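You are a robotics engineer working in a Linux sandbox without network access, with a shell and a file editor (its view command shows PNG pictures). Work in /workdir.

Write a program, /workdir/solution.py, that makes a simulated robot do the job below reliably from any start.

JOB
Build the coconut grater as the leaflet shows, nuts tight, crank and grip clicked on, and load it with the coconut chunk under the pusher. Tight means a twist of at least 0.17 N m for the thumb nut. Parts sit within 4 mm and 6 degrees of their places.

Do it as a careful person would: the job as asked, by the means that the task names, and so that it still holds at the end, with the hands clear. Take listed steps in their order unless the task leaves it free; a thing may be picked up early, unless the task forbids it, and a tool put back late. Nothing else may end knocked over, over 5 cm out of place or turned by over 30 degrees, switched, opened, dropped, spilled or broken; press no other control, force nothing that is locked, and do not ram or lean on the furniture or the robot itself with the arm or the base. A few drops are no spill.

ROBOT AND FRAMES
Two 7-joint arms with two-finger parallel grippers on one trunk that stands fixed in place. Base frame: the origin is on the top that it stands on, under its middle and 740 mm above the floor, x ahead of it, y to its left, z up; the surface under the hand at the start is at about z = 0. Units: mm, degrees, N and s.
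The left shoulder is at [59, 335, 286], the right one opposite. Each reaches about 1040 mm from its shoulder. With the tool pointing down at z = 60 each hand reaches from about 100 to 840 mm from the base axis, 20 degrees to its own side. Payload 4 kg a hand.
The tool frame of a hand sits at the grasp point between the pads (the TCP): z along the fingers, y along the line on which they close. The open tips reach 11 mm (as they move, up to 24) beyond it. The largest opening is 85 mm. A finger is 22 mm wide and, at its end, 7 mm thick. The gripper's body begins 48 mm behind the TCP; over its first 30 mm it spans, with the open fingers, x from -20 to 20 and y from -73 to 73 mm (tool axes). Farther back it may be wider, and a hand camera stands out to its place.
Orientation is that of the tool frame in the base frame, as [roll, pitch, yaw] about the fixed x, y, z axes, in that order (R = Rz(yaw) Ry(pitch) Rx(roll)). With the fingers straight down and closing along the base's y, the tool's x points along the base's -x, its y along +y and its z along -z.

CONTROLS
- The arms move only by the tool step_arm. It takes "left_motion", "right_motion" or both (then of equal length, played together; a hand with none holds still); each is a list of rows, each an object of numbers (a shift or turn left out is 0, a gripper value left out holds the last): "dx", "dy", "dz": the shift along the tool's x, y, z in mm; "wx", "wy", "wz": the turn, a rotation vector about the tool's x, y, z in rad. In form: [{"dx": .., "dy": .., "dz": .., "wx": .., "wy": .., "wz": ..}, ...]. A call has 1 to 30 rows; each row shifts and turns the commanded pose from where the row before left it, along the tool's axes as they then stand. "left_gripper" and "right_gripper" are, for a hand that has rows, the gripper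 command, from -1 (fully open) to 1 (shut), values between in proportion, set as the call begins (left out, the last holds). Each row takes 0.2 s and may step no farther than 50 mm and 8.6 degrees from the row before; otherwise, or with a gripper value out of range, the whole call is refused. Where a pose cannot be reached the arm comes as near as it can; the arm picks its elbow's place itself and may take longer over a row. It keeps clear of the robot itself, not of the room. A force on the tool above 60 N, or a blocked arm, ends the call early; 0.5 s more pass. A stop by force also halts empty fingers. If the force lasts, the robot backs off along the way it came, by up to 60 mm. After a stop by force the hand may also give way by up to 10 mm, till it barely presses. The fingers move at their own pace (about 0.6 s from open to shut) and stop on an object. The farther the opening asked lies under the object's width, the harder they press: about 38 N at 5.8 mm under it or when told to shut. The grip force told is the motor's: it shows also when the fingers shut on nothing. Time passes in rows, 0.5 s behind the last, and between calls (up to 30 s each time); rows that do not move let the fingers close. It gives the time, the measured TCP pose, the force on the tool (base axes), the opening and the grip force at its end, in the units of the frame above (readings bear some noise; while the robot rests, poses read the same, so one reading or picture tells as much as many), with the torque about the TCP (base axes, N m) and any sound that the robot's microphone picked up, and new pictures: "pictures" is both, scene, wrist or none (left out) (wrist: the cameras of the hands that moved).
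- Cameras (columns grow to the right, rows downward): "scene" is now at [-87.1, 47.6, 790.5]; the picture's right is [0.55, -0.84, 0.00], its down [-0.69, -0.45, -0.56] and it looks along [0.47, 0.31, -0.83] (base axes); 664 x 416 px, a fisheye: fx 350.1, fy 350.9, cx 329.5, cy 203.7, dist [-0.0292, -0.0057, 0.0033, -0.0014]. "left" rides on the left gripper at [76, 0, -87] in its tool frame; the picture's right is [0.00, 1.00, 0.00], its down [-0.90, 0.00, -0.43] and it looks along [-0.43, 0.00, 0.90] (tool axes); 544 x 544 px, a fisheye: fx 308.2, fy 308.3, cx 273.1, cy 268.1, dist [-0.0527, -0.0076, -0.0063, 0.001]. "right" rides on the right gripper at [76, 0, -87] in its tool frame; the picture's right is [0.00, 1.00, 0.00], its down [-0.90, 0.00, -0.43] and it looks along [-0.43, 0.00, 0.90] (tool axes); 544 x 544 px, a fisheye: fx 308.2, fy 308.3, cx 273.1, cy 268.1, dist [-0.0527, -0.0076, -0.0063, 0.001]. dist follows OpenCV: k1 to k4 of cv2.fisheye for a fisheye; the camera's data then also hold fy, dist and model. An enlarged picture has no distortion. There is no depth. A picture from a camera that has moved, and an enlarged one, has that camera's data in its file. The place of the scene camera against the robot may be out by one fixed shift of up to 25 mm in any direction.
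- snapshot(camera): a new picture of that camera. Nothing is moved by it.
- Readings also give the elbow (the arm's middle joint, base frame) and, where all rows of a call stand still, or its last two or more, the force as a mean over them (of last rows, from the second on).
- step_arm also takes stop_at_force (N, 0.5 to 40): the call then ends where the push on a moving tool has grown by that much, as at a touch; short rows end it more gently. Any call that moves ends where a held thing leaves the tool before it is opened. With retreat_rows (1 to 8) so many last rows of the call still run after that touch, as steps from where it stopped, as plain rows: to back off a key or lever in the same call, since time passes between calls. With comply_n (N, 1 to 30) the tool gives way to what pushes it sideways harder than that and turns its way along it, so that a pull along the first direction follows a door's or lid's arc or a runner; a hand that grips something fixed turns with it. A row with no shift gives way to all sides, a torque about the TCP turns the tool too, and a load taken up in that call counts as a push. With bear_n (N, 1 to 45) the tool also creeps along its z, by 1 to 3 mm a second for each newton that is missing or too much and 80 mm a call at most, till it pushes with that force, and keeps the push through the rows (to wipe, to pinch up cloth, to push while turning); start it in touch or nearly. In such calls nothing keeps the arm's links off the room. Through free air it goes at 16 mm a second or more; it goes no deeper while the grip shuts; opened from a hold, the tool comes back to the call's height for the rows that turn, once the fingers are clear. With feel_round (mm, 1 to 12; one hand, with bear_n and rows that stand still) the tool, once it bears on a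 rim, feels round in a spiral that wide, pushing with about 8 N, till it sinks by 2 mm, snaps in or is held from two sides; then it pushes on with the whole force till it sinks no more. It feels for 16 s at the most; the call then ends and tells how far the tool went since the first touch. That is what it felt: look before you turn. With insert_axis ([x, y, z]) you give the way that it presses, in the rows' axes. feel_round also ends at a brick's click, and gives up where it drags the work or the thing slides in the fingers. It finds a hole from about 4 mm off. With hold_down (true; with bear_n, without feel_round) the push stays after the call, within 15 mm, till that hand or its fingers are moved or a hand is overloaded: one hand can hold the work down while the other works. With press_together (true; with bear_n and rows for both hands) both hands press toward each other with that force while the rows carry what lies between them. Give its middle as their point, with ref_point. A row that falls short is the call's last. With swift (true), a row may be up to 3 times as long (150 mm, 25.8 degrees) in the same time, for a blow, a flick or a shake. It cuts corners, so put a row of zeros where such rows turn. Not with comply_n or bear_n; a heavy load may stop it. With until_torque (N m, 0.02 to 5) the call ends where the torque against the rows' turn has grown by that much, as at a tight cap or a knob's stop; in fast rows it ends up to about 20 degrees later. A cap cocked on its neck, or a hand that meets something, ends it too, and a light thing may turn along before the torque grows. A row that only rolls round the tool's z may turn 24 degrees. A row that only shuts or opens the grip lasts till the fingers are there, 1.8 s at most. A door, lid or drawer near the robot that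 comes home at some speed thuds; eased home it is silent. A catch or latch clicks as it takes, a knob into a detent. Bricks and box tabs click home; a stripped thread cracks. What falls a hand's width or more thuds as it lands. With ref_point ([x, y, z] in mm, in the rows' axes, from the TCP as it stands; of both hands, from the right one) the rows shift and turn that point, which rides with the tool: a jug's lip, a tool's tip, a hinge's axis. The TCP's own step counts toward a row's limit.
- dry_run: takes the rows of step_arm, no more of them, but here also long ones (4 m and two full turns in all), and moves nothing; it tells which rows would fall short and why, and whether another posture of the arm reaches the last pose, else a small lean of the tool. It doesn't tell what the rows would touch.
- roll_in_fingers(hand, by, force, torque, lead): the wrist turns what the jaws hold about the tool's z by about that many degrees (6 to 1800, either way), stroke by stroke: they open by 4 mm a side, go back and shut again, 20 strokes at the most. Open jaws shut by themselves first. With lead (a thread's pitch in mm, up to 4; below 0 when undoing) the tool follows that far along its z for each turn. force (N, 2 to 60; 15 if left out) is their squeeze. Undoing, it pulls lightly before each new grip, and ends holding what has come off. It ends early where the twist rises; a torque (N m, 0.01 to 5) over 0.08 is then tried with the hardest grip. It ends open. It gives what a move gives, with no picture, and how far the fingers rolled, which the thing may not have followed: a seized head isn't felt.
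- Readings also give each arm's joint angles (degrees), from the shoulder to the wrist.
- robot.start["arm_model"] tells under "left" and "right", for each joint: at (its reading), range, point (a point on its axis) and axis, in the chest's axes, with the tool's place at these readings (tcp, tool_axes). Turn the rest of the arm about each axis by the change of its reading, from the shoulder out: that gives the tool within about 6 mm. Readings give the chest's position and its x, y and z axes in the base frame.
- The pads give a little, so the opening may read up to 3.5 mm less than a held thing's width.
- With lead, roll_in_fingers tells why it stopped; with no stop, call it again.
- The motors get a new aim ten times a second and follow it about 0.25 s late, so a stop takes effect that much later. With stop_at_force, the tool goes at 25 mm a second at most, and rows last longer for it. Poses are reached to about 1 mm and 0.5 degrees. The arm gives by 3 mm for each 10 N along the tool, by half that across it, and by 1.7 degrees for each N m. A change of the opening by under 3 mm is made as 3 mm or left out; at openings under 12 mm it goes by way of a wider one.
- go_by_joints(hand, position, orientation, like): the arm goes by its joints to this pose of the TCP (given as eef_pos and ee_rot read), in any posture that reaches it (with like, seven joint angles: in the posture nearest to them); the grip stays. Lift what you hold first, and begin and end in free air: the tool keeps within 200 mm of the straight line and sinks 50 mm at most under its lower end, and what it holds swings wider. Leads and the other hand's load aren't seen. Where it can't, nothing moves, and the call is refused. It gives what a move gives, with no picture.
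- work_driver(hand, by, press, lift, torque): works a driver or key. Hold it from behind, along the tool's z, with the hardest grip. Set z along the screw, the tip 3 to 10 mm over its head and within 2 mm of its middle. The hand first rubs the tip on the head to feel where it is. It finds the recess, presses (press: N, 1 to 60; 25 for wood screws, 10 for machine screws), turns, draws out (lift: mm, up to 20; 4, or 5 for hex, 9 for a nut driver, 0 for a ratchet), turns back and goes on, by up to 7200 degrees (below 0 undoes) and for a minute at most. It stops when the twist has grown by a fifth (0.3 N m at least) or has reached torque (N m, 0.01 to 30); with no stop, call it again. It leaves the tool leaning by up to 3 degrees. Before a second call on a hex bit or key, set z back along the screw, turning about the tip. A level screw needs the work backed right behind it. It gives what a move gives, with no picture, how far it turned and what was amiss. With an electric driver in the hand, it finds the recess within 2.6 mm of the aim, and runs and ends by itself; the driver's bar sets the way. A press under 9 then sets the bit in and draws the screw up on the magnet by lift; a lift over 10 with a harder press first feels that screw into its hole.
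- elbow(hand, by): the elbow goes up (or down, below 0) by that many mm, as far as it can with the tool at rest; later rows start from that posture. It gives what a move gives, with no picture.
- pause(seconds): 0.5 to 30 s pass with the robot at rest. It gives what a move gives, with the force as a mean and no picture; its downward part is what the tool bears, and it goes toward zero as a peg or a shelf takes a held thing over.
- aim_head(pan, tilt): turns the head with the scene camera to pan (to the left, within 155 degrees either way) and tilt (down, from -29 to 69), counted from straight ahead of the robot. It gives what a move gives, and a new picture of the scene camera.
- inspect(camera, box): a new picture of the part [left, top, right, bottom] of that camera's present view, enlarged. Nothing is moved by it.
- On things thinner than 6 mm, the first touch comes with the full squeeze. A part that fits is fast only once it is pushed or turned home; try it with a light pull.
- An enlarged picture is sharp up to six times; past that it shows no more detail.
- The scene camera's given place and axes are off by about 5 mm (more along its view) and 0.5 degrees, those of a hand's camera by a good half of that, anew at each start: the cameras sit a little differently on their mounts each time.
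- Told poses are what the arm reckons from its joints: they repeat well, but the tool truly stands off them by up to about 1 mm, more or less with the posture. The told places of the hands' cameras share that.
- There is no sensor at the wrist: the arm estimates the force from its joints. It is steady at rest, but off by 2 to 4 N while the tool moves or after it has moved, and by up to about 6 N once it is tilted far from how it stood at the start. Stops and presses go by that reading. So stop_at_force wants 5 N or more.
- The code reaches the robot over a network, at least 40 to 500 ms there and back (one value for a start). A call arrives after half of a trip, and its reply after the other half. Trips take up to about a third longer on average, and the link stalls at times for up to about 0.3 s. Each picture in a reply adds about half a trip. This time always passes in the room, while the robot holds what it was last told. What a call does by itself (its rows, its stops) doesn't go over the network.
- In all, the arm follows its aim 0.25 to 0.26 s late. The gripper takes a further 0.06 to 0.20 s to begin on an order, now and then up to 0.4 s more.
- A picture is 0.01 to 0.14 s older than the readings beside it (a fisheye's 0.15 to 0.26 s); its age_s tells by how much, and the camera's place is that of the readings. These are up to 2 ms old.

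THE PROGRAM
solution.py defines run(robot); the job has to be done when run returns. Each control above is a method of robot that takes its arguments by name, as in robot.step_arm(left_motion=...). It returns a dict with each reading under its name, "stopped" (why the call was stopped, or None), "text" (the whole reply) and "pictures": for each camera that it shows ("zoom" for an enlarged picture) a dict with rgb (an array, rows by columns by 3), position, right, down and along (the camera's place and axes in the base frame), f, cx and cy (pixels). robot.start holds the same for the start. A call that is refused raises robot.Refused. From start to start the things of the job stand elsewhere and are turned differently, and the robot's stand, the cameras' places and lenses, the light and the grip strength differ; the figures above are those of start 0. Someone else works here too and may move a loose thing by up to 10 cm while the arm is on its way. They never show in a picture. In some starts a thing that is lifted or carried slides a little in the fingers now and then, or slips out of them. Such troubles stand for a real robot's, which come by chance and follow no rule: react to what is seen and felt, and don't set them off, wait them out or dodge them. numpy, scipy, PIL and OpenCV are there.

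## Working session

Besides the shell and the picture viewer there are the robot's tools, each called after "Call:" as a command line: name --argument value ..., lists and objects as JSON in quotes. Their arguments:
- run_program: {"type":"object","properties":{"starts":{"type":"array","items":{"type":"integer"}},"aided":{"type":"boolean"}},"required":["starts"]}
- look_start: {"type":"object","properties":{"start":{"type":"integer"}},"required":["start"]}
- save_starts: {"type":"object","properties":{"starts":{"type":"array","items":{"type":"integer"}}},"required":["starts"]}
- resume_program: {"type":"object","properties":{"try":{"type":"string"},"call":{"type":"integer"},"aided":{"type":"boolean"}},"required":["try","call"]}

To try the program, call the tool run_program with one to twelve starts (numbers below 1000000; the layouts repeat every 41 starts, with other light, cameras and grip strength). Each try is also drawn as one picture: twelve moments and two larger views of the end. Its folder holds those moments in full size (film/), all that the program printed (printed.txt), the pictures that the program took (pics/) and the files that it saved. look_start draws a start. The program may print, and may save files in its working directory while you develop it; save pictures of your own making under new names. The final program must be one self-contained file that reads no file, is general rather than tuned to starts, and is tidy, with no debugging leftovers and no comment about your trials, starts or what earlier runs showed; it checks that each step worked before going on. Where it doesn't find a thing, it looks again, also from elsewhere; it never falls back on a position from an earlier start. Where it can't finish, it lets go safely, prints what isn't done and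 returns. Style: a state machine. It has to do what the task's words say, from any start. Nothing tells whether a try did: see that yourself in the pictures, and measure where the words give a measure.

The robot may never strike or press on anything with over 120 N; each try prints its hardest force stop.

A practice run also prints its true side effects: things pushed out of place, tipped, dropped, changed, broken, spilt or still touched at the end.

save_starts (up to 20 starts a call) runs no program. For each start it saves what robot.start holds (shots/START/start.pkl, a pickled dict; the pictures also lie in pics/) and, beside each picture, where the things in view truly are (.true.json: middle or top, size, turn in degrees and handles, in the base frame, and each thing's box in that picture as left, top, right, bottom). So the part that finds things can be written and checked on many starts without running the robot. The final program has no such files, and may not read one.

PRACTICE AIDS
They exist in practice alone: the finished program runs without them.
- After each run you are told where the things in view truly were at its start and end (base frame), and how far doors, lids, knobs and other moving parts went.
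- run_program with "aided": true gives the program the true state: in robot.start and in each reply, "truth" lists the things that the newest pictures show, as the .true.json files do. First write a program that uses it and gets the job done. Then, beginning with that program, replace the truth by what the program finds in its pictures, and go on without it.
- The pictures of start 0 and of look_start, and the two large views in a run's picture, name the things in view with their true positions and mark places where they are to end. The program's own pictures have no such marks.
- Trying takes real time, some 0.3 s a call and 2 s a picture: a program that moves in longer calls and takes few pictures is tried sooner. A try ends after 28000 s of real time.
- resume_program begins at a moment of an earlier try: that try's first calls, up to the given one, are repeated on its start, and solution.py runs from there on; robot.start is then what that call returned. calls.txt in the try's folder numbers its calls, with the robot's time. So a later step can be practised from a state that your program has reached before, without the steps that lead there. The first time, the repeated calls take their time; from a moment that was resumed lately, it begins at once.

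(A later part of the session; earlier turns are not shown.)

```bash
cd /workdir && cat src/g_plan.py src/h_scene.py src/j_body.py
```

```text
# ----------------------------------------------------------------------------
# Postures for a path of the tool, and the way from posture to posture.
# ----------------------------------------------------------------------------

@dataclass
class Postures:
    """Postures from which an arm can follow paths: which path, the joints at its ends, the price."""
    path: np.ndarray
    first: np.ndarray
    last: np.ndarray
    price: np.ndarray


def sweep(paths, stride=14.0):
    """Paths (count, keys, 4, 4) with poses added between their keys, which differ little in turn."""
    legs = []
    for k in range(paths.shape[1] - 1):
        A, B = paths[:, k, None], paths[:, k + 1, None]
        count = math.ceil(np.linalg.norm((B - A)[..., :3, 3], axis=-1).max() / stride) + 1
        legs.append(A + np.linspace(0, 1, count)[:, None, None] * (B - A))
    return np.concatenate(legs, 1)


def placed(spheres, tools):
    return spheres[:, :3] @ np.swapaxes(tools[..., :3, :3], -1, -2) + tools[..., None, :3, 3]


def room_for(paths, spheres, solids):
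    """The least clearance of spheres that ride along each path."""
    centres = placed(spheres, sweep(paths))
    return solids.clearance(centres.reshape(-1, len(spheres), 3), spheres[:, 3], 25).reshape(len(paths), -1).min(1)


def above_table(paths, spheres):
    return (placed(spheres, paths)[..., 2] - spheres[:, 3]).min((1, 2))


def arm_clearance(chain, tools, links, solids):
    """How far the links are from the room and the table, and the hand from the upper arm."""
    hand = placed(np.array([(0, 0, -20, 0), (0, 0, -120, 0), (70, 0, -130, 0)]), tools)
    own = np.linalg.norm(hand[:, :, None] - links[:, None, :3], axis=3).min((1, 2)) - 125
    return np.minimum.reduce([solids.clearance(links, chain.radii), (links[..., 2] - chain.radii).min(1), own])


def postures(arm, paths, prices, solids, most):
    """Finds and prices the postures for the cheapest paths."""
    chain = arm.chain
    chosen = np.argsort(prices)[:most]
    chosen = chosen[np.isfinite(prices[chosen])]
    if not len(chosen):
        return Postures(chosen, np.zeros((0, 7)), np.zeros((0, 7)), np.zeros(0))
    index, joints = chain.seeds(paths[chosen, 0])
    path, first, price = chosen[index], None, np.zeros(len(index))
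    for k in range(paths.shape[1] if len(path) else 0):
        joints, arrived, links = chain.track(joints, paths[path, k])
        here = chain.strain(joints) + crowding(arm_clearance(chain, paths[path, k], links, solids) - 8, 45)
        price = np.maximum(price, np.where(arrived & (chain.margin(joints) > 6), here, np.inf))
        first = joints if first is None else first
    good = np.isfinite(price)
    return Postures(path[good], (joints if first is None else first)[good], joints[good], price[good] + prices[path[good]])


def effort(a, b):
    """A price for the joint travel from each of the postures a to each of b."""
    return (np.abs(a[:, None] - b) * (1.0, 1.0, 0.8, 0.8, 0.4, 0.5, 0.25)).sum(2) * 0.3


def leg_prices(arm, starts, ends, solids):
    """Prices moves of the joints from starts to ends; one that the robot would not make directly is barred."""
    chain, spheres = arm.chain, arm.spheres()
    count = int(np.clip(np.abs(ends - starts).max() * 10, 8, 30))
    shares = np.linspace(0, 1, count)[:, None]
    joints = starts[:, None] + shares * (ends - starts)[:, None]
    tools, points, _ = chain.forward(joints.reshape(-1, 7))
    centres = placed(spheres, tools)
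    clearance = np.minimum.reduce([solids.clearance(centres, spheres[:, 3]), (centres[..., 2] - spheres[:, 3]).min(1),
                                   arm_clearance(chain, tools, chain.link_spheres(points), solids)])
    clearance = clearance.reshape(len(starts), count)
    at_ends = clearance[:, :1] + shares.T * (clearance[:, -1:] - clearance[:, :1])
    needed = np.minimum(at_ends - 5, 20)
    way = tools[:, :3, 3].reshape(len(starts), count, 3)
    stray = np.linalg.norm(way - (way[:, :1] + shares * (way[:, -1:] - way[:, :1])), axis=2).max(1)
    sink = np.minimum(way[:, 0, 2], way[:, -1, 2]) - way[..., 2].min(1)
    price = 1 + 0.3 * np.abs(ends - starts).max(1) + 6 * (np.maximum(1 - clearance / 50, 0) ** 2).mean(1)
    return np.where((clearance > needed).all(1) & (stray < 170) & (sink < 35), price, np.inf)


def waypoints(arm, start, goal):
    """Postures between two others, with the hand raised or drawn toward the free middle of the room."""
    chain = arm.chain
    shares = np.linspace(0, 1, 5)[:, None]
    joints = start + shares * (goal - start)
    tools = chain.forward(joints)[0]
    line = tools[0, :3, 3] + shares * (tools[-1, :3, 3] - tools[0, :3, 3])
    middle = np.array([360, 0.45 * chain.points[0, 1], 430])
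    raised = np.column_stack([line[:, :2], np.maximum(line[:, 2] + 90, 350)])
    targets = np.tile(tools, (3, 1, 1))
    targets[:, :3, 3] = np.concatenate([raised, (raised + middle) / 2, np.tile(middle, (5, 1))])
    found, arrived, _ = chain.track(np.tile(joints, (3, 1)), targets, 8)
    found = np.concatenate([joints[1:-1], found[arrived]])
    return found[chain.margin(found) > 8]


def route(arm, start, goal, solids):
    """The postures by which the arm gets from start to goal, or None."""
    if leg_prices(arm, start[None], goal[None], solids)[0] < 3.2:
        return [goal]
    nodes = np.concatenate([start[None], waypoints(arm, start, goal), goal[None]])
    prices = np.full((len(nodes),) * 2, np.inf)
    prices[0, 1:] = leg_prices(arm, np.tile(start, (len(nodes) - 1, 1)), nodes[1:], solids)
    prices[1:-1, -1] = leg_prices(arm, nodes[1:-1], np.tile(goal, (len(nodes) - 2, 1)), solids)
    if min(prices[0, -1], (prices[0] + prices[:, -1]).min()) > 6:
        for k in range(1, len(nodes) - 1):
            prices[k, 1:-1] = leg_prices(arm, np.tile(nodes[k], (len(nodes) - 2, 1)), nodes[1:-1], solids)
    totals, before = dijkstra(np.where(np.isfinite(prices), prices, 0), indices=0, return_predecessors=True)
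    if not np.isfinite(totals[-1]):
        return None
    way = [len(nodes) - 1]
    while before[way[0]] > 0:
        way.insert(0, before[way[0]])
    return list(nodes[way])


def vantages(arm, target, distance, slants):
    """Tool poses from which the camera sees a point clear of the fingers, priced by how far off the slants they are."""
    ways = [Z] + [apply(turn(level(a), tilt), Z) for tilt in (15, 30, 45, 58) for a in range(0, 360, 30)]
    tools = [tool_pose(target + distance * way, -way, level(roll)) @ turn(X, -19) @ inverse(arm.camera)
             for way in ways for roll in range(0, 360, 45)]
    return np.array(tools), np.repeat([(min(angle_between(way, s) for s in slants) / 15) ** 2 for way in ways], 8)


def arm_solids(arm, *all_joints, margin=0.0):
    """The room that an arm takes up in these postures."""
    chain = arm.chain
    hand = np.array([(0, 0, -5, 36), (0, 34, -62, 40), (0, -34, -62, 40), (0, 0, -115, 52), (0, 0, -160, 52),
                     (85, 0, -104, 32), (64, 0, -158, 52)], float)
    tools, points, _ = chain.forward(np.array(all_joints))
    centres = np.concatenate([chain.link_spheres(points), placed(hand, tools)], 1)
    radii = np.concatenate([chain.radii, hand[:, 3]]) + margin
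    return Solids(balls=[np.append(centre, radius) for posture in centres for centre, radius in zip(posture, radii)])


# ----------------------------------------------------------------------------
# What is known about the table: the furniture, the parts and their places.
# ----------------------------------------------------------------------------

STAND = Solids().add(np.eye(4), [
    rod(52, 0, 25), rod(30, 0, 400), rod(30, 400, 800), box((-20, -30, 0), (70, 30, 110)),
    *(rod(r, bottom, top, 60, y) for y in (330, -330) for r, bottom, top in ((48, 0, 230), (56, 230, 340)))])


@dataclass(eq=False)
class Part:
    """A part, with its seat on its host and the way (in the host's frame) and length of its travel there.

    play: how far it may sit off its seat, along and about its own axes. turns: the turns
    about its seat in which it may be brought, if not just those in which it looks the same.
    """
    kind: Kind
    host: 'Part' = None
    seat: np.ndarray = None
    travel: float = 0.0
    way: np.ndarray = field(default_factory=lambda: -Z)
    fastening: str = 'rests'
    turns: list = None
    swings: bool = False
    play: tuple = (1.2, 1.2, 1.0, 1.2, 1.2, 2.0)

    pose: np.ndarray = None
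    held: np.ndarray = None
    lost: bool = True
    doubtful: bool = False
    checked: bool = False
    fitted: bool = False
    moves: int = 0
    misses: int = 0
    failures: list = field(default_factory=list)
    rivals: list = field(default_factory=list)

    @property
    def known(self):
        return not self.lost and (self.host is None or not self.fitted or self.host.known)

    @property
    def target(self):
        return self.host.pose @ self.seat

    @property
    def ideal(self):
        return self.pose if self.host is None else self.host.ideal @ self.seat

    @property
    def inward(self):
        return self.host.pose[:3, :3] @ self.way

    @property
    def lineage(self):
        """The parts that carry this one, from the base up, and itself."""
        return [self] if self.host is None else self.host.lineage + [self]

    @property
    def middle(self):
        return apply(self.pose, self.kind.shape.middle)

    def corners(self, T=None):
        return apply(self.pose if T is None else T, self.kind.shape.corners)


def leaflet():
    """The parts in the order of the leaflet's steps."""
    kinds = make_kinds()
    base = Part(kinds['base'], fitted=True, play=(2, 2, 0.5, 0, 0, 1))
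    bowl = Part(kinds['bowl'], base, shift(-33, 0, 16), 5)
    post = Part(kinds['post'], base, shift(40, 0, 16), 30, play=(0.6, 0.6, 0.4, 0.6, 0.6, 1.2))
    pin = Part(kinds['pin'], base, shift(40, -21.5, 31.5) @ turn(X, 90), 51, Y, play=(0.8, 0.8, 1.5, 1, 1, 6))
    cradle = Part(kinds['cradle'], post, shift(0, 0, 85), 16, play=(1.2, 1.2, 0.6, 1.5, 1.5, 3.5))
    drum = Part(kinds['drum'], cradle, shift(-34, 0, 48.8) @ turn(Y, 90), 25, play=(0.6, 0.6, 1.5, 0.8, 0.8, 0))
    hood = Part(kinds['hood'], cradle, shift(0, 0, 49.5), 25, play=(0.8, 0.8, 0.6, 0.7, 0.7, 1))
    nuts = [Part(kinds['nut'], cradle, shift(0, y, 57.5), 12.5, fastening='screws', turns=about_z(2)) for y in (-56, 56)]
    crank = Part(kinds['crank'], drum, shift(0, 0, 78.5), 14, fastening='clicks', swings=True,
                 turns=[turn(Z, angle) for angle in range(-120, 121, 30)], play=(0.7, 0.7, 1, 1, 1, 6))
    grip = Part(kinds['grip'], crank, shift(70, 0, 8.5), 23, fastening='clicks')
    chunk = Part(kinds['chunk'], hood, shift(0, 0, 24.5), 54, fastening='drops', play=(2.5, 2.5, 1, 3, 3, 6))
    pusher = Part(kinds['pusher'], hood, shift(0, 0, 48.2), 30, fastening='drops', play=(1.2, 1.2, 1.2, 2, 2, 3))
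    return [base, bowl, post, pin, cradle, drum, hood, *nuts, crank, grip, chunk, pusher]


class Scene:
    def __init__(self):
        self.parts = leaflet()
        self.furniture = Solids()
        self.clutter = Solids().add(np.eye(4), [box((0, -900, 0), (700, 900, 170))])
        self.area = self.heights = None
        self.lookouts, self.decoys = [], []

    @property
    def base(self):
        return self.parts[0]

    @property
    def hood(self):
        return self.parts[-1].host

    @property
    def due(self):
        return next((part for part in self.parts if not part.fitted), None)

    def furnish(self, ys, fronts):
        """Sets up the walls beside the table's edges, the leaflets that lean at its back, and the robot's stand."""
        left, right = ys[-1] + 8, ys[0] + 5
        self.furniture = Solids().add(np.eye(4), [
            box((-900, left, -100), (1100, left + 200, 1600)), box((-900, right - 200, -100), (1100, right, 1600)),
            box((fronts.max() + 190, -900, -100), (1200, 900, 1600))]) + STAND
        for span in np.array_split(np.arange(len(ys)), min(len(ys), 6)):
            self.furniture.add(shift(fronts[span].min() + 3) @ turn(Y, 26.6),
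                               [box((0, ys[span[0]] - 15, -20), (120, ys[span[-1]] + 15, 300))])
        x, y = GRID[..., 0], GRID[..., 1]
        self.area = (y > right + 20) & (y < left - 16) & (x < np.interp(y, ys, fronts) - 8) & (x > -20)
        depths = 30 + (np.median(fronts) - 30) * np.array([0.25, 0.75])
        self.lookouts = [np.array([x, y, 20]) for k, y in enumerate(np.linspace(left - 155, right + 150, 4))
                         for x in np.roll(depths, k)]

    def sort_clutter(self):
        """Takes the parts that have been found off the map of heights; the rest of it is clutter."""
        cells = GRID[::3, ::3].reshape(-1, 1, 3) + np.array([8, 30, 55])[:, None] * Z
        near = self.solids(lambda part: part.known).clearance(cells, np.zeros(3)) < 22
        self.heights[near.reshape(self.heights.shape)] = 0
        self.clutter = Solids().add(np.eye(4), boxes_round(self.heights))
        for decoy in self.decoys:
            self.clutter.add(decoy.pose, decoy.kind.solids)

    def solids(self, chosen):
        solids = Solids()
        for part in self.parts:
            if part.pose is not None and part.held is None and chosen(part):
                solids.add(part.pose, part.kind.solids)
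        return solids

    def around(self, but=None):
        """All that stands round the grater."""
        return self.furniture + self.clutter + self.solids(lambda p: not p.fitted and p is not but)

    def built(self, but=None):
        return self.solids(lambda p: p.fitted and p is not but)

    def workspace(self):
        """The room that the grater will take, with that for sliding in the pin, the crank and its grip."""
        return Solids().add(self.base.pose, [box((-95, -60, 0), (95, 60, 60)), box((-5, -150, 0), (85, 70, 280)),
                                             box((85, -45, 0), (230, 45, 280))])

    def group(self, part):
        """The part and all that is fitted on it."""
        return [p for p in self.parts if p is part or (p.fitted and part in p.lineage)]

    def appearance(self, part):
        """The part's kind, in the shape that it has with all that is fitted on it."""
        group = self.group(part)
        if len(group) == 1:
            return part.kind
        pieces = [piece.placed(inverse(part.pose) @ p.pose) for p in group for piece in p.kind.shape.pieces]
        return replace(part.kind, shape=Shape(pieces))

    def move(self, part, T):
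        if part.pose is not None:
            for p in self.group(part)[1:]:
                p.pose = T @ inverse(part.pose) @ p.pose
        part.pose = T

    def ahead(self, part):
        """A copy of the scene as it will be when that part is due."""
        scene = copy.copy(self)
        scene.parts = [copy.copy(p) for p in self.parts]
        for k, p in enumerate(scene.parts[1:], 1):
            p.host = scene.parts[self.parts.index(p.host)]
            if k < self.parts.index(part) and not p.fitted:
                p.pose, p.fitted, p.held = p.target, True, None
        return scene

    def screened(self, view, *shown):
        """The view, knowing that parts near the ones shown may hide them."""
        near = [p for p in self.parts if p.known and p not in shown and np.linalg.norm(p.middle - shown[0].middle) < 260]
        twin = copy.copy(view)
        twin.screens = np.concatenate([view.screens] + [apply(p.pose, p.kind.shape.triangles) for p in near])
        return twin


# ----------------------------------------------------------------------------
# The two arms moving about, and looking for the parts.
# ----------------------------------------------------------------------------

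class Body:
    def __init__(self, robot, scene):
        self.link, self.scene = Link(robot), scene
        self.arms = [Arm(self.link, side) for side in ('left', 'right')]

    def other(self, arm):
        return self.arms[arm is self.arms[0]]

    def travel(self, arm, joints):
        """Takes the arm to a posture, if there is a way; after a refusal it keeps farther from the other arm."""
        other = self.other(arm)
        for margin in (0, 35, 70):
            if np.abs(arm.joints - joints).max() < 0.01:
                return True
            solids = self.scene.around() + self.scene.built() + arm_solids(other, other.joints, margin=margin)
            way = route(arm, arm.joints, joints, solids)
            if way is None:
                return False
            if all(arm.go(posture) for posture in way):
                return True
        return False

    def park(self, arm):
        return arm.resting or self.travel(arm, arm.rest)

    def park_both(self):
        return all([self.park(arm) for arm in self.arms + self.arms[:1]][1:])

    def reach(self, arm, joints):
        """Parks the other arm and takes this one to a posture, by way of its own rest if need be."""
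        if not (self.park(self.other(arm)) or self.park_both()):
            return False
        return self.travel(arm, joints) or (not arm.resting and self.park(arm) and self.travel(arm, joints))

    def see(self, target, distance, slants):
        """Brings a hand's camera to where it sees a point from about one of the slants; gives that arm."""
        solids, choices = self.scene.around() + self.scene.built(), []
        for arm in self.arms:
            other = self.other(arm)
            tools, prices = vantages(arm, target, distance, slants)
            prices = prices + crowding(room_for(np.stack([tools, tools], 1), arm.spheres(), solids) - 5, 20)
            found = postures(arm, tools[:, None], prices, solids + arm_solids(other, other.rest), 200)
            totals = found.price + effort(arm.joints[None], found.first)[0] + (0 if other.resting else 1)
            choices += [(totals[k], arm, found.first[k]) for k in np.argsort(totals)[:3]]
        return next((arm for _, arm, joints in sorted(choices, key=lambda c: c[0]) if self.reach(arm, joints)), None)


class Scout:
    """Finds the parts on the table."""

    FAIR, SURE = 0.66, 0.92

    def __init__(self, body, scene):
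        self.body, self.scene = body, scene
        self.sightings = []

    def overview(self, arm):
        other = self.body.other(arm)
        return Overview(arm.look_wide(), (STAND + arm_solids(other, other.joints)).hulls())

    def look_over(self, target, distance, slant, all_rests=False):
        """Looks for the missing parts round a point, enlarging each thing that is not yet known."""
        scene = self.scene
        arm = self.body.see(target, distance, [slant])
        if arm is None:
            return None
        overview, tried = self.overview(arm), []
        kinds = dict.fromkeys(scene.appearance(part) for part in scene.parts if part.lost)
        wanted = [(kind, rest) for kind in kinds for rest in kind.rests[:None if all_rests else kind.usual]]
        for _ in range(20):
            known = [part.corners() for part in scene.parts if part.known] + \
                    [apply(s.pose, s.kind.shape.corners) for s in self.sightings if s.merit > self.SURE]
            blob = next((b for b in overview.blobs(scene.area, known) if np.linalg.norm(b.mean(0) - target) < 0.57 * distance
                         and all(np.linalg.norm(b.mean(0) - middle) > 6 for middle in tried)), None)
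            if blob is None:
                break
            tried.append(blob.mean(0))
            view = arm.look(np.concatenate([blob + 14 * level(angle) for angle in range(0, 360, 90)]))
            sighting = recognise(view, blob, wanted)
            if sighting and sighting.merit > self.FAIR:
                self.sightings.append(sighting)
        return overview

    def assign(self):
        """Takes the best sightings for the missing parts; tells whether there was any."""
        scene, found = self.scene, False
        for sighting in sorted(self.sightings, key=lambda s: -s.merit):
            part = next((p for p in scene.parts if p.lost and p.kind.label == sighting.kind.label), None)
            if part is None:
                continue
            taken = [p for p in scene.parts if p.known] + [decoy for decoy in scene.decoys if decoy.kind is part.kind]
            if not any(sighting.clashes(other) for other in taken):
                self.sightings.remove(sighting)
                part.doubtful = bool(sighting.merit < self.SURE or sighting.rivals or part.kind.twin or part is scene.base)
                scene.move(part, sighting.pose)
                part.rivals, part.lost, part.checked, found = sighting.rivals, False, False, True
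        if found:
            scene.sort_clutter()
        return found

    def study(self, part):
        """Looks closely, and aslant, whether a part is what it was taken for and which way round it lies."""
        kind, poses = self.scene.appearance(part), [part.pose, *part.rivals]
        slants = [apply(turn(level(a), 38 if part.rivals else 25), Z) for a in range(0, 360, 90)]
        if kind.twin:
            slants = unit(kind.twin[1]) @ part.pose[:3, :3].T
        merit = votes = 0.0

        def refined(T):
            found, score = locate([view], kind.shape, T, on_table(kind, T, 3.5, 5))
            return Sighting(kind, found if score > 0.6 * kind.par else T, merit_of(view, kind, found, score))

        for _ in range(3 if kind.twin else 2):
            arm = self.body.see(part.middle, 250 + 0.8 * kind.shape.radius, slants)
            if arm is None:
                return True
            view = arm.look(np.concatenate([apply(T, kind.shape.corners) for T in poses]))
            view = self.scene.screened(view, *self.scene.group(part))
            pair = [max(map(refined, poses), key=lambda sighting: sighting.merit)]
            if kind.twin:
                pair.append(refined(pair[0].pose @ kind.twin[0]))
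            votes += preference(view, kind.shape, pair[0].pose, pair[1].pose) if kind.twin else 100
            merit, poses = max(merit, *(sighting.merit for sighting in pair)), [pair[0].pose]
            if merit > 0.85 and abs(votes) > 20:
                break
            slants = [s for s in slants if angle_between(s, view.eye - part.middle) > 30] or slants
        self.scene.move(part, pair[0 if votes > 0 else 1].pose)
        return merit > 0.75
```

```bash
cd /workdir && cat src/i_choice.py dev/hook.py dev/build.py dev/lg.sh
```

```text
# ----------------------------------------------------------------------------
# Choosing which hand takes a part how, and whether it is set down on the way.
# ----------------------------------------------------------------------------

LOOK = shift(0, 0, -105)
HOVER = shift(-20, 0, -65)
LEAD_IN = 9.0
STROKE = 30.0
PAD_CORNERS = Shape(pads(24)).corners
CHUTE_GRASPS = grasps((0, 0, 62), -Z, Y, 41.5, 14, (-30, -45, -15), spare=20, best_tilt=-30)

CRAMPED = 12.0
SET_DOWN_PRICE = 6.0
FAILURE_PRICE = 4.0


@dataclass
class Plan:
    """A hand, its grasp, which of the part's like sides it is used on, and the postures at the path's ends.

    spot: the pose in which the part is to be set down. helper: the plan for the other hand to steady the grater.
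    """
    arm: Arm
    grasp: Grasp
    turned: np.ndarray
    first: np.ndarray
    last: np.ndarray
    price: float
    spot: np.ndarray = None
    helper: 'Plan' = None


@dataclass
class Ways:
    """Paths of the tool, each for one place of the part, one of its like sides and one of the grasps."""
    grasps: list
    paths: np.ndarray
    place: np.ndarray
    turned: np.ndarray
    grasp: np.ndarray
    prices: np.ndarray = None

    def priced(self, part, carrying, around, built, spare=(0, -6)):
        """Prices the paths by the room that they leave the hand, and its load between the keys carrying.

        spare: the least room that the hand and the load must keep from the things around.
        """
        self.prices = np.full(len(self.paths), np.inf)
        for k in np.unique(self.grasp):
            grasp, live = self.grasps[k], np.flatnonzero(self.grasp == k)
            hand, load = hand_spheres(grasp.opening), cover(part.kind.solids, inverse(grasp.tool))
            live = live[above_table(self.paths[live], np.concatenate([hand, hand_spheres(grasp.width)])) > 0.3]
            self.prices[live] = grasp.cost / 2
            for spheres, keys, solids, least, wanted in ((hand, slice(None), around, spare[0], 20),
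                                                         (hand, slice(None), built, 0, 5),
                                                         (load, carrying, around, spare[1], 10)):
                live = live[np.isfinite(self.prices[live])]
                if len(live):
                    room = room_for(self.paths[live, keys], spheres, solids)
                    self.prices[live] += 2 * crowding(room - least, wanted - least)
        return self


class Options:
    """The postures in which an arm can follow ways."""

    def __init__(self, arm, ways, solids, helper=None):
        found = postures(arm, ways.paths, ways.prices, solids, 5000)
        self.arm, self.ways, self.helper = arm, ways, helper
        self.path, self.first, self.last, self.price = found.path, found.first, found.last, found.price
        self.place, self.grasp = ways.place[self.path], ways.grasp[self.path]

    def cheapest(self, places=1):
        """The least price for each place and grasp."""
        table = np.full((places, len(self.ways.grasps)), np.inf)
        np.minimum.at(table, (self.place, self.grasp), self.price)
        return table

    def plans(self, onward=0.0, spots=None):
        """The best few plans from where the arm is, at most two for a path."""
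        totals = self.price + onward + effort(self.arm.joints[None], self.first)[0]
        chosen = []
        for k in np.argsort(totals)[:200]:
            if np.isfinite(totals[k]) and len(chosen) < 8 and (self.path[chosen] == self.path[k]).sum() < 2:
                chosen.append(k)
        return [Plan(self.arm, self.ways.grasps[self.grasp[k]], self.ways.turned[self.path[k]], self.first[k], self.last[k],
                     totals[k], None if spots is None else spots[self.place[k]], self.helper) for k in chosen]


def lifted(tool):
    return moved(tool, max(70, 210 - tool[2, 3]) * Z)


def drawn_out(part, tool):
    """Where the tool goes once it has the part: up, or back out of the seat if the part is stuck on its way in."""
    off = part.pose[:3, 3] - part.target[:3, 3] if part.host is not None and part.host.fitted else 1000 * Z
    if np.linalg.norm(np.cross(off, part.way if part.host is None else part.inward)) < 6 and np.linalg.norm(off) < part.travel:
        return moved(tool, -part.inward * (part.travel + LEAD_IN))
    return lifted(tool)


def table_ways(scene, part, grasps, places=None):
    """Paths that take the part from where it lies, or from other places; backward, they put it there."""
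    turns = np.array(part.kind.symmetries)
    tools = (part.pose[None] if places is None else places)[:, None, None] @ turns[:, None] @ np.array([g.tool for g in grasps])
    place, side, grasp = np.nonzero((tools[..., 2, 2] < -0.25) & (np.abs(tools[..., 2, 1]) < 0.45))
    paths = [(T @ LOOK, T, drawn_out(part, T) if places is None else lifted(T)) for T in tools[place, side, grasp]]
    ways = Ways(grasps, np.reshape(paths, (-1, 3, 4, 4)), place, turns[side], grasp)
    return ways.priced(part, slice(1, 3), scene.around(part), scene.built(part))


def fit_path(part, home):
    """The tool's poses for a fitting: hovering, about to enter, letting go, drawn back."""
    before = moved(home, -part.inward * (part.travel + LEAD_IN))
    if part.fastening == 'drops':
        mouth = apply(part.host.pose, part.host.kind.shape.high * Z)[2]
        home = moved(home, max(mouth + 3 - apply(home, PAD_CORNERS)[:, 2].min(), 0) * Z)
    return before @ HOVER, before, home, home @ LOOK


def fit_ways(scene, part, grasps, beside):
    turns = np.array(part.turns or part.kind.symmetries)
    homes = part.target @ turns[:, None] @ np.array([g.tool for g in grasps])
    side, grasp = np.nonzero((homes[..., 2, 2] < 0.1) & [g.fitting for g in grasps])
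    paths = np.reshape([fit_path(part, home) for home in homes[side, grasp]], (-1, 4, 4, 4))
    ways = Ways(grasps, paths, np.zeros(len(paths), int), turns[side], grasp)
    ways.priced(part, slice(0, 3), scene.around(part) + beside, scene.built(part), (4, 4))
    if part.fastening == 'screws':
        ways.paths = np.concatenate([paths, paths[:, 2:3] @ turn(Z, STROKE), paths[:, 2:3] @ turn(Z, -STROKE)], 1)
    return ways


def steady_plans(scene, part, arm):
    """Ways to hold the grater by its chute, leaning away from the crank."""
    hood = scene.hood
    paths = np.array([(hood.ideal @ g.tool @ LOOK, hood.ideal @ g.tool) for g in CHUTE_GRASPS])
    count = len(paths)
    ways = Ways(CHUTE_GRASPS, paths, np.zeros(count, int), np.tile(np.eye(4), (count, 1, 1)), np.arange(count))
    ways.priced(hood, slice(0, 2), scene.around(part), Solids())
    return Options(arm, ways, scene.around(part) + scene.built(part)).plans()


def free_places(scene, part):
    """Poses in which the part could lie on free patches of the table."""
    cells = GRID[::6, ::6][(scene.area & (GRID[..., 0] > 60))[::6, ::6]]
    solids = scene.around(part) + scene.workspace() + Solids(balls=[np.append(scene.due.middle, 90)] * (part is not scene.due))
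    room = solids.clearance(cells[:, None] + np.array([10, 60, 150])[:, None] * Z, np.zeros(3), 200) - part.kind.shape.radius
    merit = np.where(room > 10, np.minimum(room, 85) - 0.06 * np.linalg.norm(cells - (340, 0, 0), axis=1), -np.inf)
    places = []
    for _ in range(3):
        if np.isfinite(merit.max()):
            cell = cells[merit.argmax()]
            merit[np.linalg.norm(cells - cell, axis=1) < 160] = -np.inf
            for rest in part.kind.rests:
                period = 360 / len(part.kind.symmetries) if abs(rest[2, 2]) > 0.99 else 360
                places += [pose(cell) @ turn(Z, yaw) @ rest for yaw in np.arange(0, period, 45)]
    return np.reshape(places, (-1, 4, 4))


class Planner:
    """Finds the ways to handle one part."""

    def __init__(self, scene, part, arms):
        self.scene, self.part, self.arms = scene, part, arms
        self.due = part is scene.due
        self.later = scene.ahead(part)

    def other(self, arm):
        return self.arms[arm is self.arms[0]]

    def options(self, arm, ways):
        other = self.other(arm)
        return Options(arm, ways, self.scene.around(self.part) + self.scene.built(self.part) + arm_solids(other, other.rest))

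    def fittings(self, arm, grasps):
        """The options for fitting the part when it is due, the other hand steadying the grater for a click."""
        scene, other = self.later, self.other(arm)
        part = scene.parts[self.scene.parts.index(self.part)]
        helpers = steady_plans(scene, part, other)[::2] if part.fastening == 'clicks' else [None]
        tried = []
        for helper in helpers or [None]:
            beside = arm_solids(other, other.rest, *((helper.first, helper.last) if helper else ()))
            ways = fit_ways(scene, part, grasps, beside)
            ways.prices += helper.price / 2 if helper else 0.0 if helpers else np.inf
            tried.append(Options(arm, ways, scene.around(part) + scene.built(part) + beside, helper))
            if tried[-1].cheapest().min() < CRAMPED / 2:
                break
        return min(tried, key=lambda options: options.cheapest().min())

    def penalties(self, arm):
        """For each grasp, a price for the times that it has failed with this arm."""
        return np.array([FAILURE_PRICE * sum(side == arm.side and g is grasp for side, g in self.part.failures)
                         for grasp in self.part.kind.grasps])

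    def stops(self):
        """Poses to set the part down in, the price of going on from each, and the prices of each arm and grasp there."""
        grasps, places = self.part.kind.grasps, free_places(self.scene, self.part)
        ways = table_ways(self.scene, self.part, grasps, places)
        there = np.array([self.options(arm, ways).cheapest(len(places)) for arm in self.arms])
        fitting = np.array([self.fittings(arm, grasps).cheapest() + self.penalties(arm) for arm in self.arms])
        fitting = fitting if self.due else np.minimum(fitting, 40)
        onward = SET_DOWN_PRICE + (there + fitting).min((0, 2))
        again = (there + onward[:, None]).min(1, keepdims=True, initial=np.inf)
        return places, SET_DOWN_PRICE + (there + np.minimum(fitting, again)).min((0, 2)), there

    def fetchings(self):
        ways = table_ways(self.scene, self.part, self.part.kind.grasps)
        return [self.options(arm, ways) for arm in self.arms]

    def fetch_price(self):
        return min(options.cheapest().min() for options in self.fetchings())

    def fetch_plans(self):
        """Ways to fetch the part from which the job can go on, the best first."""
        fetchings, plans = self.fetchings(), []
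        for fetch in fetchings:
            fetch.price += self.penalties(fetch.arm)[fetch.grasp] + (0.0 if self.other(fetch.arm).resting else 0.7)
            if self.part is self.scene.base:
                plans += fetch.plans()
            elif self.due and len(fetch.path):
                fitting, onward = self.fittings(fetch.arm, self.part.kind.grasps), np.full(len(fetch.path), np.inf)
                for k in np.intersect1d(fetch.grasp, fitting.grasp):
                    a, b = fetch.grasp == k, fitting.grasp == k
                    onward[a] = (effort(fetch.last[a], fitting.first[b]) + fitting.price[b]).min(1)
                plans += fetch.plans(onward)
        cramped = min((plan.price for plan in plans), default=np.inf) > CRAMPED
        if cramped and not self.part.fitted and any(len(fetch.path) for fetch in fetchings):
            _, onward, there = self.stops()
            for fetch, prices in zip(fetchings, there):
                plans += fetch.plans((prices + onward[:, None]).min(0, initial=np.inf)[fetch.grasp])
        return sorted(plans, key=lambda plan: plan.price)

    def carry_plans(self, arm, grasp):
        """Ways to fit or set down the part that the arm holds, the best first."""
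        plans = self.fittings(arm, [grasp]).plans() if self.due and grasp.fitting else []
        if not plans or plans[0].price > CRAMPED / 2 + SET_DOWN_PRICE:
            places, onward, _ = self.stops()
            ways = table_ways(self.scene, self.part, [grasp], places)
            ways.paths = ways.paths[:, ::-1]
            putting = self.options(arm, ways)
            plans += putting.plans(np.minimum(onward, 100)[putting.place], places)
        return sorted(plans, key=lambda plan: plan.price)


def building_price(scene, arms, base):
    """The price of the hardest sideways fitting with the base at that pose, were no loose part in the way."""
    scene = scene.ahead(scene.base)
    scene.move(scene.base, base)
    for part in scene.parts[1:]:
        part.pose = None
    worst = 0.0
    for part in scene.parts[:0:-1]:
        if abs((part.host.ideal[:3, :3] @ part.way)[2]) < 0.5 and np.isfinite(worst):
            planner = Planner(scene, part, arms)
            worst = max(worst, min(planner.fittings(arm, part.kind.grasps).cheapest().min() for arm in arms))
    return worst


def better_base(scene, arms):
    """A pose close by for the base, if the grater can hardly be built where it stands."""
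    base = scene.base
    best, least = None, building_price(scene, arms, base.pose) - SET_DOWN_PRICE
    if least < CRAMPED - SET_DOWN_PRICE:
        return None
    poses = np.array([moved(base.pose @ turn(Z, yaw), reach * level(way)) for yaw in (0, 12, -12, 24, -24)
                      for reach, way in [(0, 0)] + [(r, w) for r in (20, 40) for w in range(0, 360, 45)]])
    fixed = scene.furniture + scene.clutter
    sides = np.array([(40, -140, 40, 0), (200, 0, 80, 0), (230, 0, 200, 0)])
    room = sum(fixed.clearance(placed(point[None], poses), np.zeros(1), 90) for point in sides)
    paths = np.stack([np.tile(base.pose, (len(poses), 1, 1)), poses], 1)
    plate = cover(base.kind.solids[:1], np.eye(4))
    room -= np.where(room_for(paths, plate, fixed) > 2, 0, np.inf) + 25 * (room_for(paths, plate, scene.around()) < 2)
    for T in poses[np.argsort(-room)[:8]]:
        price = building_price(scene, arms, T)
        if price < least:
            best, least = T, price
    return best


def in_the_way(scene, goal):
    """The loose parts that the base would run into on its way to that pose."""
    path, plate = np.array([[scene.base.pose, goal]]), cover(scene.base.kind.solids[:1], np.eye(4))
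    return [part for part in scene.parts if not part.fitted and room_for(path, plate, scene.solids(lambda p: p is part))[0] < 2]


def cornered(scene, part, arms):
    """Tells whether the grater, as it grows, will shut in a part that is still easy to take."""
    later = scene.ahead(part)
    then = Planner(later, later.parts[scene.parts.index(part)], arms).fetch_price()
    part.checked = then < CRAMPED or part.moves >= 2
    return not part.checked and Planner(scene, part, arms).fetch_price() + SET_DOWN_PRICE < then


def blockers(scene, part, arms):
    """The loose parts that stand near a part or its seat: first those whose removal alone makes way."""
    def distance(other):
        return min(np.linalg.norm((other.middle - point)[:2]) for point in (part.middle, part.target[:3, 3] - 60 * part.inward))

    near = sorted((p for p in scene.parts if not p.fitted and p is not part and p.moves < 3 and distance(p) < 200), key=distance)
    for other in near:
        trial = scene.ahead(part)
        trial.parts[scene.parts.index(other)].pose = None
        if Planner(trial, trial.due, arms).fetch_plans():
            yield other
    yield from (other for other in near if not other.moves)



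# ================= dev hook =================
import pickle, base64, traceback, time as _time, zlib, io
from PIL import Image
np.set_printoptions(precision=1,suppress=True,linewidth=200)
DEV=dict(calls=0,pics=0,link=None,verbose=False,truth={},quiet=False)
LOG=open('log.txt','w',buffering=1)
def P(*a): print('[%d %.0fs]'%(DEV['calls'],DEV['link'].readings['time']),*a,file=LOG)
_print=print
def print(*a,**k):
    if k: return _print(*a,**k)
    _print('[%d]'%DEV['calls'],*a); P('!!',*a)
def show(T):
    return '%s rpy%s'%(T[:3,3].round(1),Rotation.from_matrix(T[:3,:3]).as_euler('xyz',degrees=True).round(1))
def delta(A,B):
    return 'd%s r%s'%((B[:3,3]-A[:3,3]).round(1),np.degrees(Rotation.from_matrix(B[:3,:3]@A[:3,:3].T).as_rotvec()).round(1))
_call=Link.call
def call(self,control,**a):
    t0=self.readings['time']; q0={h:np.array(self.readings[h+'_joint angles']) for h in('left','right')}
    try: r=_call(self,control,**a)
    except Exception as e:
        P('REFUSED',control,str(e)[:150]); raise
    DEV['calls']+=1
    extra=[l[:90] for l in r['text'].split('\n') if not l.startswith(('time','left_','right_','chest','head','left joints','right joints','truth'))]
    if control=='go_by_joints':
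        h=a['hand']; q=np.array(r[h+'_joint angles'])
        if DEV['verbose'] or r['stopped'] or abs(q-a['like']).max()>4 or 'heard' in r['text']: P('  go',h,'dq %.0f'%abs(q-q0[h]).max(),'off %.1f'%abs(q-a['like']).max(),q.round(),r[h+'_eef_pos'],extra)
    elif control=='step_arm':
        for h in('left','right'):
          if h+'_motion' in a:
            if extra or r['stopped'] or DEV['verbose'] or 'stop_at_force' in a or DEV['state'] in('CLICK','STEADY') or (DEV['state']=='GRASP' and r[h+'_grip_force']>3):
                P('  step',h,len(a[h+'_motion']),{k[-7:]:round(v,2) if isinstance(v,float) else v for k,v in a.items() if 'motion' not in k},r[h+'_eef_pos'],'F',r[h+'_wrist_force'],'w',r[h+'_grip_width'],r[h+'_grip_force'],extra or '')
    elif control not in('inspect','snapshot','aim_head'):
        h=a.get('hand','left')
        P('  ',control,'pos',r[h+'_eef_pos'],r[h+'_ee_rot'],'w',r[h+'_grip_width'],extra)
    return r
Link.call=call
def overlay(view,items):
    im=view.rgb.copy()
    for shape,T,col in items:
        p,_,s=shape.outline(apply(inverse(T),view.eye),700); w=apply(T,p); w=w[unhidden(w,view.eye,view.screens)]
        for u in view.project(w):
            if 0<=u[0]<im.shape[1]-1 and 0<=u[1]<im.shape[0]-1: im[int(round(u[1])),int(round(u[0]))]=col
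    return im
_locate=locate
def near_truth(name,mid):
    ts=[t for t in DEV['link'].readings.get('truth',[]) if t['name'].endswith(name) and 'top' not in t['name'] and 'mill' not in t['name']]
    if not ts: return ''
    t=min(ts,key=lambda t:np.linalg.norm(t['centre']-mid)); return 'err%s y%s t%s'%((mid-t['centre']).round(1),t.get('yaw'),t.get('tilt'))
def locate(views,shape,guess,spread,frame=None,**k):
    T,s=_locate(views,shape,guess,spread,frame,**k)
    job=DEV.get('job'); name=next((p.kind.label for p in job.scene.parts if p.kind.shape is shape),'group').split()[-1]
    if not DEV['quiet']:
        DEV['pics']+=1
        P('  locate',name,'%.2f'%s,delta(guess,T),near_truth(name,apply(T,shape.middle)),'#%d'%DEV['pics'])
        Image.fromarray(overlay(views[0],[(shape,T,(0,0,255))])).save('L%03d_%s.jpg'%(DEV['pics'],name),quality=85)
    return T,s
_recognise=recognise
def recognise(view,blob,wanted):
    DEV['quiet']=True; s=_recognise(view,blob,wanted); DEV['quiet']=False; DEV['pics']+=1
    name=s.kind.label.split()[-1] if s else 'none'
    P('  blob',blob.mean(0)[:2].round(),len(blob),name,'%.2f'%s.merit if s else '',near_truth(name,s.middle) if s else '','#%d'%DEV['pics'])
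    Image.fromarray(overlay(view,[(s.kind.shape,s.pose,(0,0,255))] if s else [])).save('R%03d_%s.jpg'%(DEV['pics'],name),quality=80)
    return s
_preference=preference
def preference(*a):
    v=_preference(*a); P('  preference %.0f'%v); return v
_merit_of=merit_of
def merit_of(*a):
    v=_merit_of(*a)
    if not DEV['quiet']: P('  merit %.2f'%v)
    return v
def fixed(job):
    d={('cls',k):v for k,v in globals().items() if isinstance(v,type)}
    d['link',]=job.link
    for a in job.arms: d['chain',a.side]=a.chain; d['lens',a.side]=a.lens
    for p in job.scene.parts:
        d['kind',p.kind.label]=p.kind
        for i,g in enumerate(p.kind.grasps): d['grasp',p.kind.label,i]=g
    for i,g in enumerate(CHUTE_GRASPS): d['chute',i]=g
    return d
def save_state(job,state):
    ids={id(v):k for k,v in fixed(job).items()}
    class Pk(pickle.Pickler):
        def persistent_id(s,o): return repr(ids[id(o)]) if id(o) in ids else None
    b=io.BytesIO(); Pk(b,2).dump(dict(state=state.name,calls=DEV['calls'],job=vars(job),heard=job.link.heard))
    open('state_%04d_%s.pkl'%(DEV['calls'],state.name),'wb').write(zlib.compress(b.getvalue()))
def load_state(job,data):
    objs={repr(k):v for k,v in fixed(job).items()}
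    class Up(pickle.Unpickler):
        def persistent_load(s,k): return objs[k]
    d=Up(io.BytesIO(zlib.decompress(data))).load(); vars(job).update(d['job']); DEV['calls']=d['calls']; job.link.heard=d['heard']
    for p,q in zip(job.scene.parts,leaflet()):
        for k in('seat','travel','play','turns'): setattr(p,k,getattr(q,k))
    return State[d['state']]
def wrap_states(cls):
    for st in State:
        n=st.name.lower()
        if hasattr(cls,n):
            def make(f,st):
                def g(self):
                    DEV['state']=st.name
                    if st.name in('CHOOSE','GRASP','CARRY','ALIGN','INSERT','SCREW','CLICK','VERIFY','RECOVER','STEADY','SEARCH','FINISH'): save_state(self,st)
                    pl=self.plan
                    P(st.name,self.part.kind.label if self.part and st.name not in('CHOOSE','STUDY','SEARCH') else '',
                      '%s %.1f %s'%(pl.arm.side,pl.price,pl.arm.tool[:3,2].round(2).tolist()) if st.name in('GRASP','ALIGN','SET_DOWN') else '')
                    if DEV.get('stop') and DEV['stop'](self,st): return State.DONE
                    if self.mishaps>DEV.get('mishaps',9) or _time.process_time()>DEV.get('cpu',900) or self.link.readings['time']>DEV.get('simtime',2600):
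                        print('DEV LIMIT'); return State.DONE
                    if st.name=='SEARCH':
                        DEV['searches']=DEV.get('searches',0)+1
                        if DEV['searches']>7: print('DEV LIMIT searches'); return State.DONE
                    return f(self)
                return g
            setattr(cls,n,make(getattr(cls,n),st))
class Resumed:
    def __init__(s,robot,first):
        s.__dict__['r']=robot; s.__dict__['start']={**first,**robot.start,'pictures':first['pictures']}
    def __getattr__(s,n): return getattr(s.r,n)
def run(robot):
    cls=globals().get('DevJob',Job); wrap_states(cls)
    blob=globals().get('BLOB') and pickle.loads(zlib.decompress(base64.b64decode(BLOB)))
    if blob: robot=Resumed(robot,blob['first'])
    else:
        first=dict(robot.start); first['pictures']={k:{**v,'rgb':np.zeros_like(v['rgb'])} for k,v in first['pictures'].items()}; first.pop('truth',None)
        pickle.dump(first,open('first.pkl','wb'))
    job=cls(robot); DEV['job']=job; DEV['link']=job.link
    if blob: pickle.dump(blob['first'],open('first.pkl','wb'))
    t=_time.process_time()
    try:
        if blob:
            st=load_state(job,blob['state'])
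            if hasattr(job,'resumed'): st=job.resumed(st) or st
            job.run(st)
        else: job.run()
    except Exception: print(traceback.format_exc()[-900:])
    P('end; cpu %.0f s'%(_time.process_time()-t)); save_state(job,State.DONE)
    if 'truth' in job.link.readings: audit(job)
def audit(job):
    ts=job.link.call('snapshot',camera='scene').get('truth',[]); sc=job.scene
    b=[t for t in ts if t['name'].endswith('base')]
    if not b: return P('audit: no base')
    B=shift(*b[0]['centre'][:2],0)@turn(Z,b[0]['yaw']); sc.base.pose=B; out=[]
    for p in sc.parts[1:]:
        name=p.kind.label.split()[-1]; c=[t for t in ts if t['name'].endswith(name) and 'top' not in t['name'] and 'mill' not in t['name']]
        if not c or not p.fitted: out.append(name+' ?'); continue
        want=apply(p.ideal,p.kind.shape.middle); t=min(c,key=lambda t:np.linalg.norm(t['centre']-want))
        out.append('%s%s y%.0f t%s'%(name,((t['centre']-want)@B[:3,:3]).round().astype(int).tolist(),wrap(t['yaw']-b[0]['yaw']),t['tilt']))
    P('audit',' '.join(out).replace(', ',','))
"""build.py [dev|exp.py] [run:start:call[:STATE]]  -> solution.py ; no args = final program"""
import sys,glob,pickle,base64,zlib
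src=''.join(open(f).read() for f in sorted(glob.glob('/workdir/src/*.py')))
args=sys.argv[1:]
if args:
    src+=open('/workdir/dev/hook.py').read()
    for a in args:
        if a.endswith('.py'): src+='\n'+open('/workdir/dev/'+a).read()
        elif ':' in a:
            r,s,c,*st=a.split(':'); d=glob.glob(f'/workdir/runs/{int(r):03d}_start{s}')[0]
            f=sorted(glob.glob(f'{d}/state_{int(c):04d}_{st[0] if st else "*"}.pkl'))[0]; print(f)
            blob=dict(first=pickle.load(open(d+'/first.pkl','rb')),state=open(f,'rb').read())
            src+='\nBLOB=%r\n'%base64.b64encode(zlib.compress(pickle.dumps(blob))).decode()
compile(src,'solution.py','exec')
open('/workdir/solution.py','w').write(src); print(len(src.split('\n')),'lines')
#!/bin/bash
# lg.sh run start from to
awk -v a=$3 -v b=$4 '{c=substr($1,2)+0; if(c>=a&&c<=b) print}' /workdir/runs/$(printf %03d $1)_start$2/log.txt | sed -e 's/np.float64//g' -e 's/  */ /g' -e "s/stopped in row \([0-9]*\) ([a-z]* hand): /stop\1 /" -e 's/the force on the tool changed by as much as was asked.*/force/' | cut -c1-${5:-170}
```

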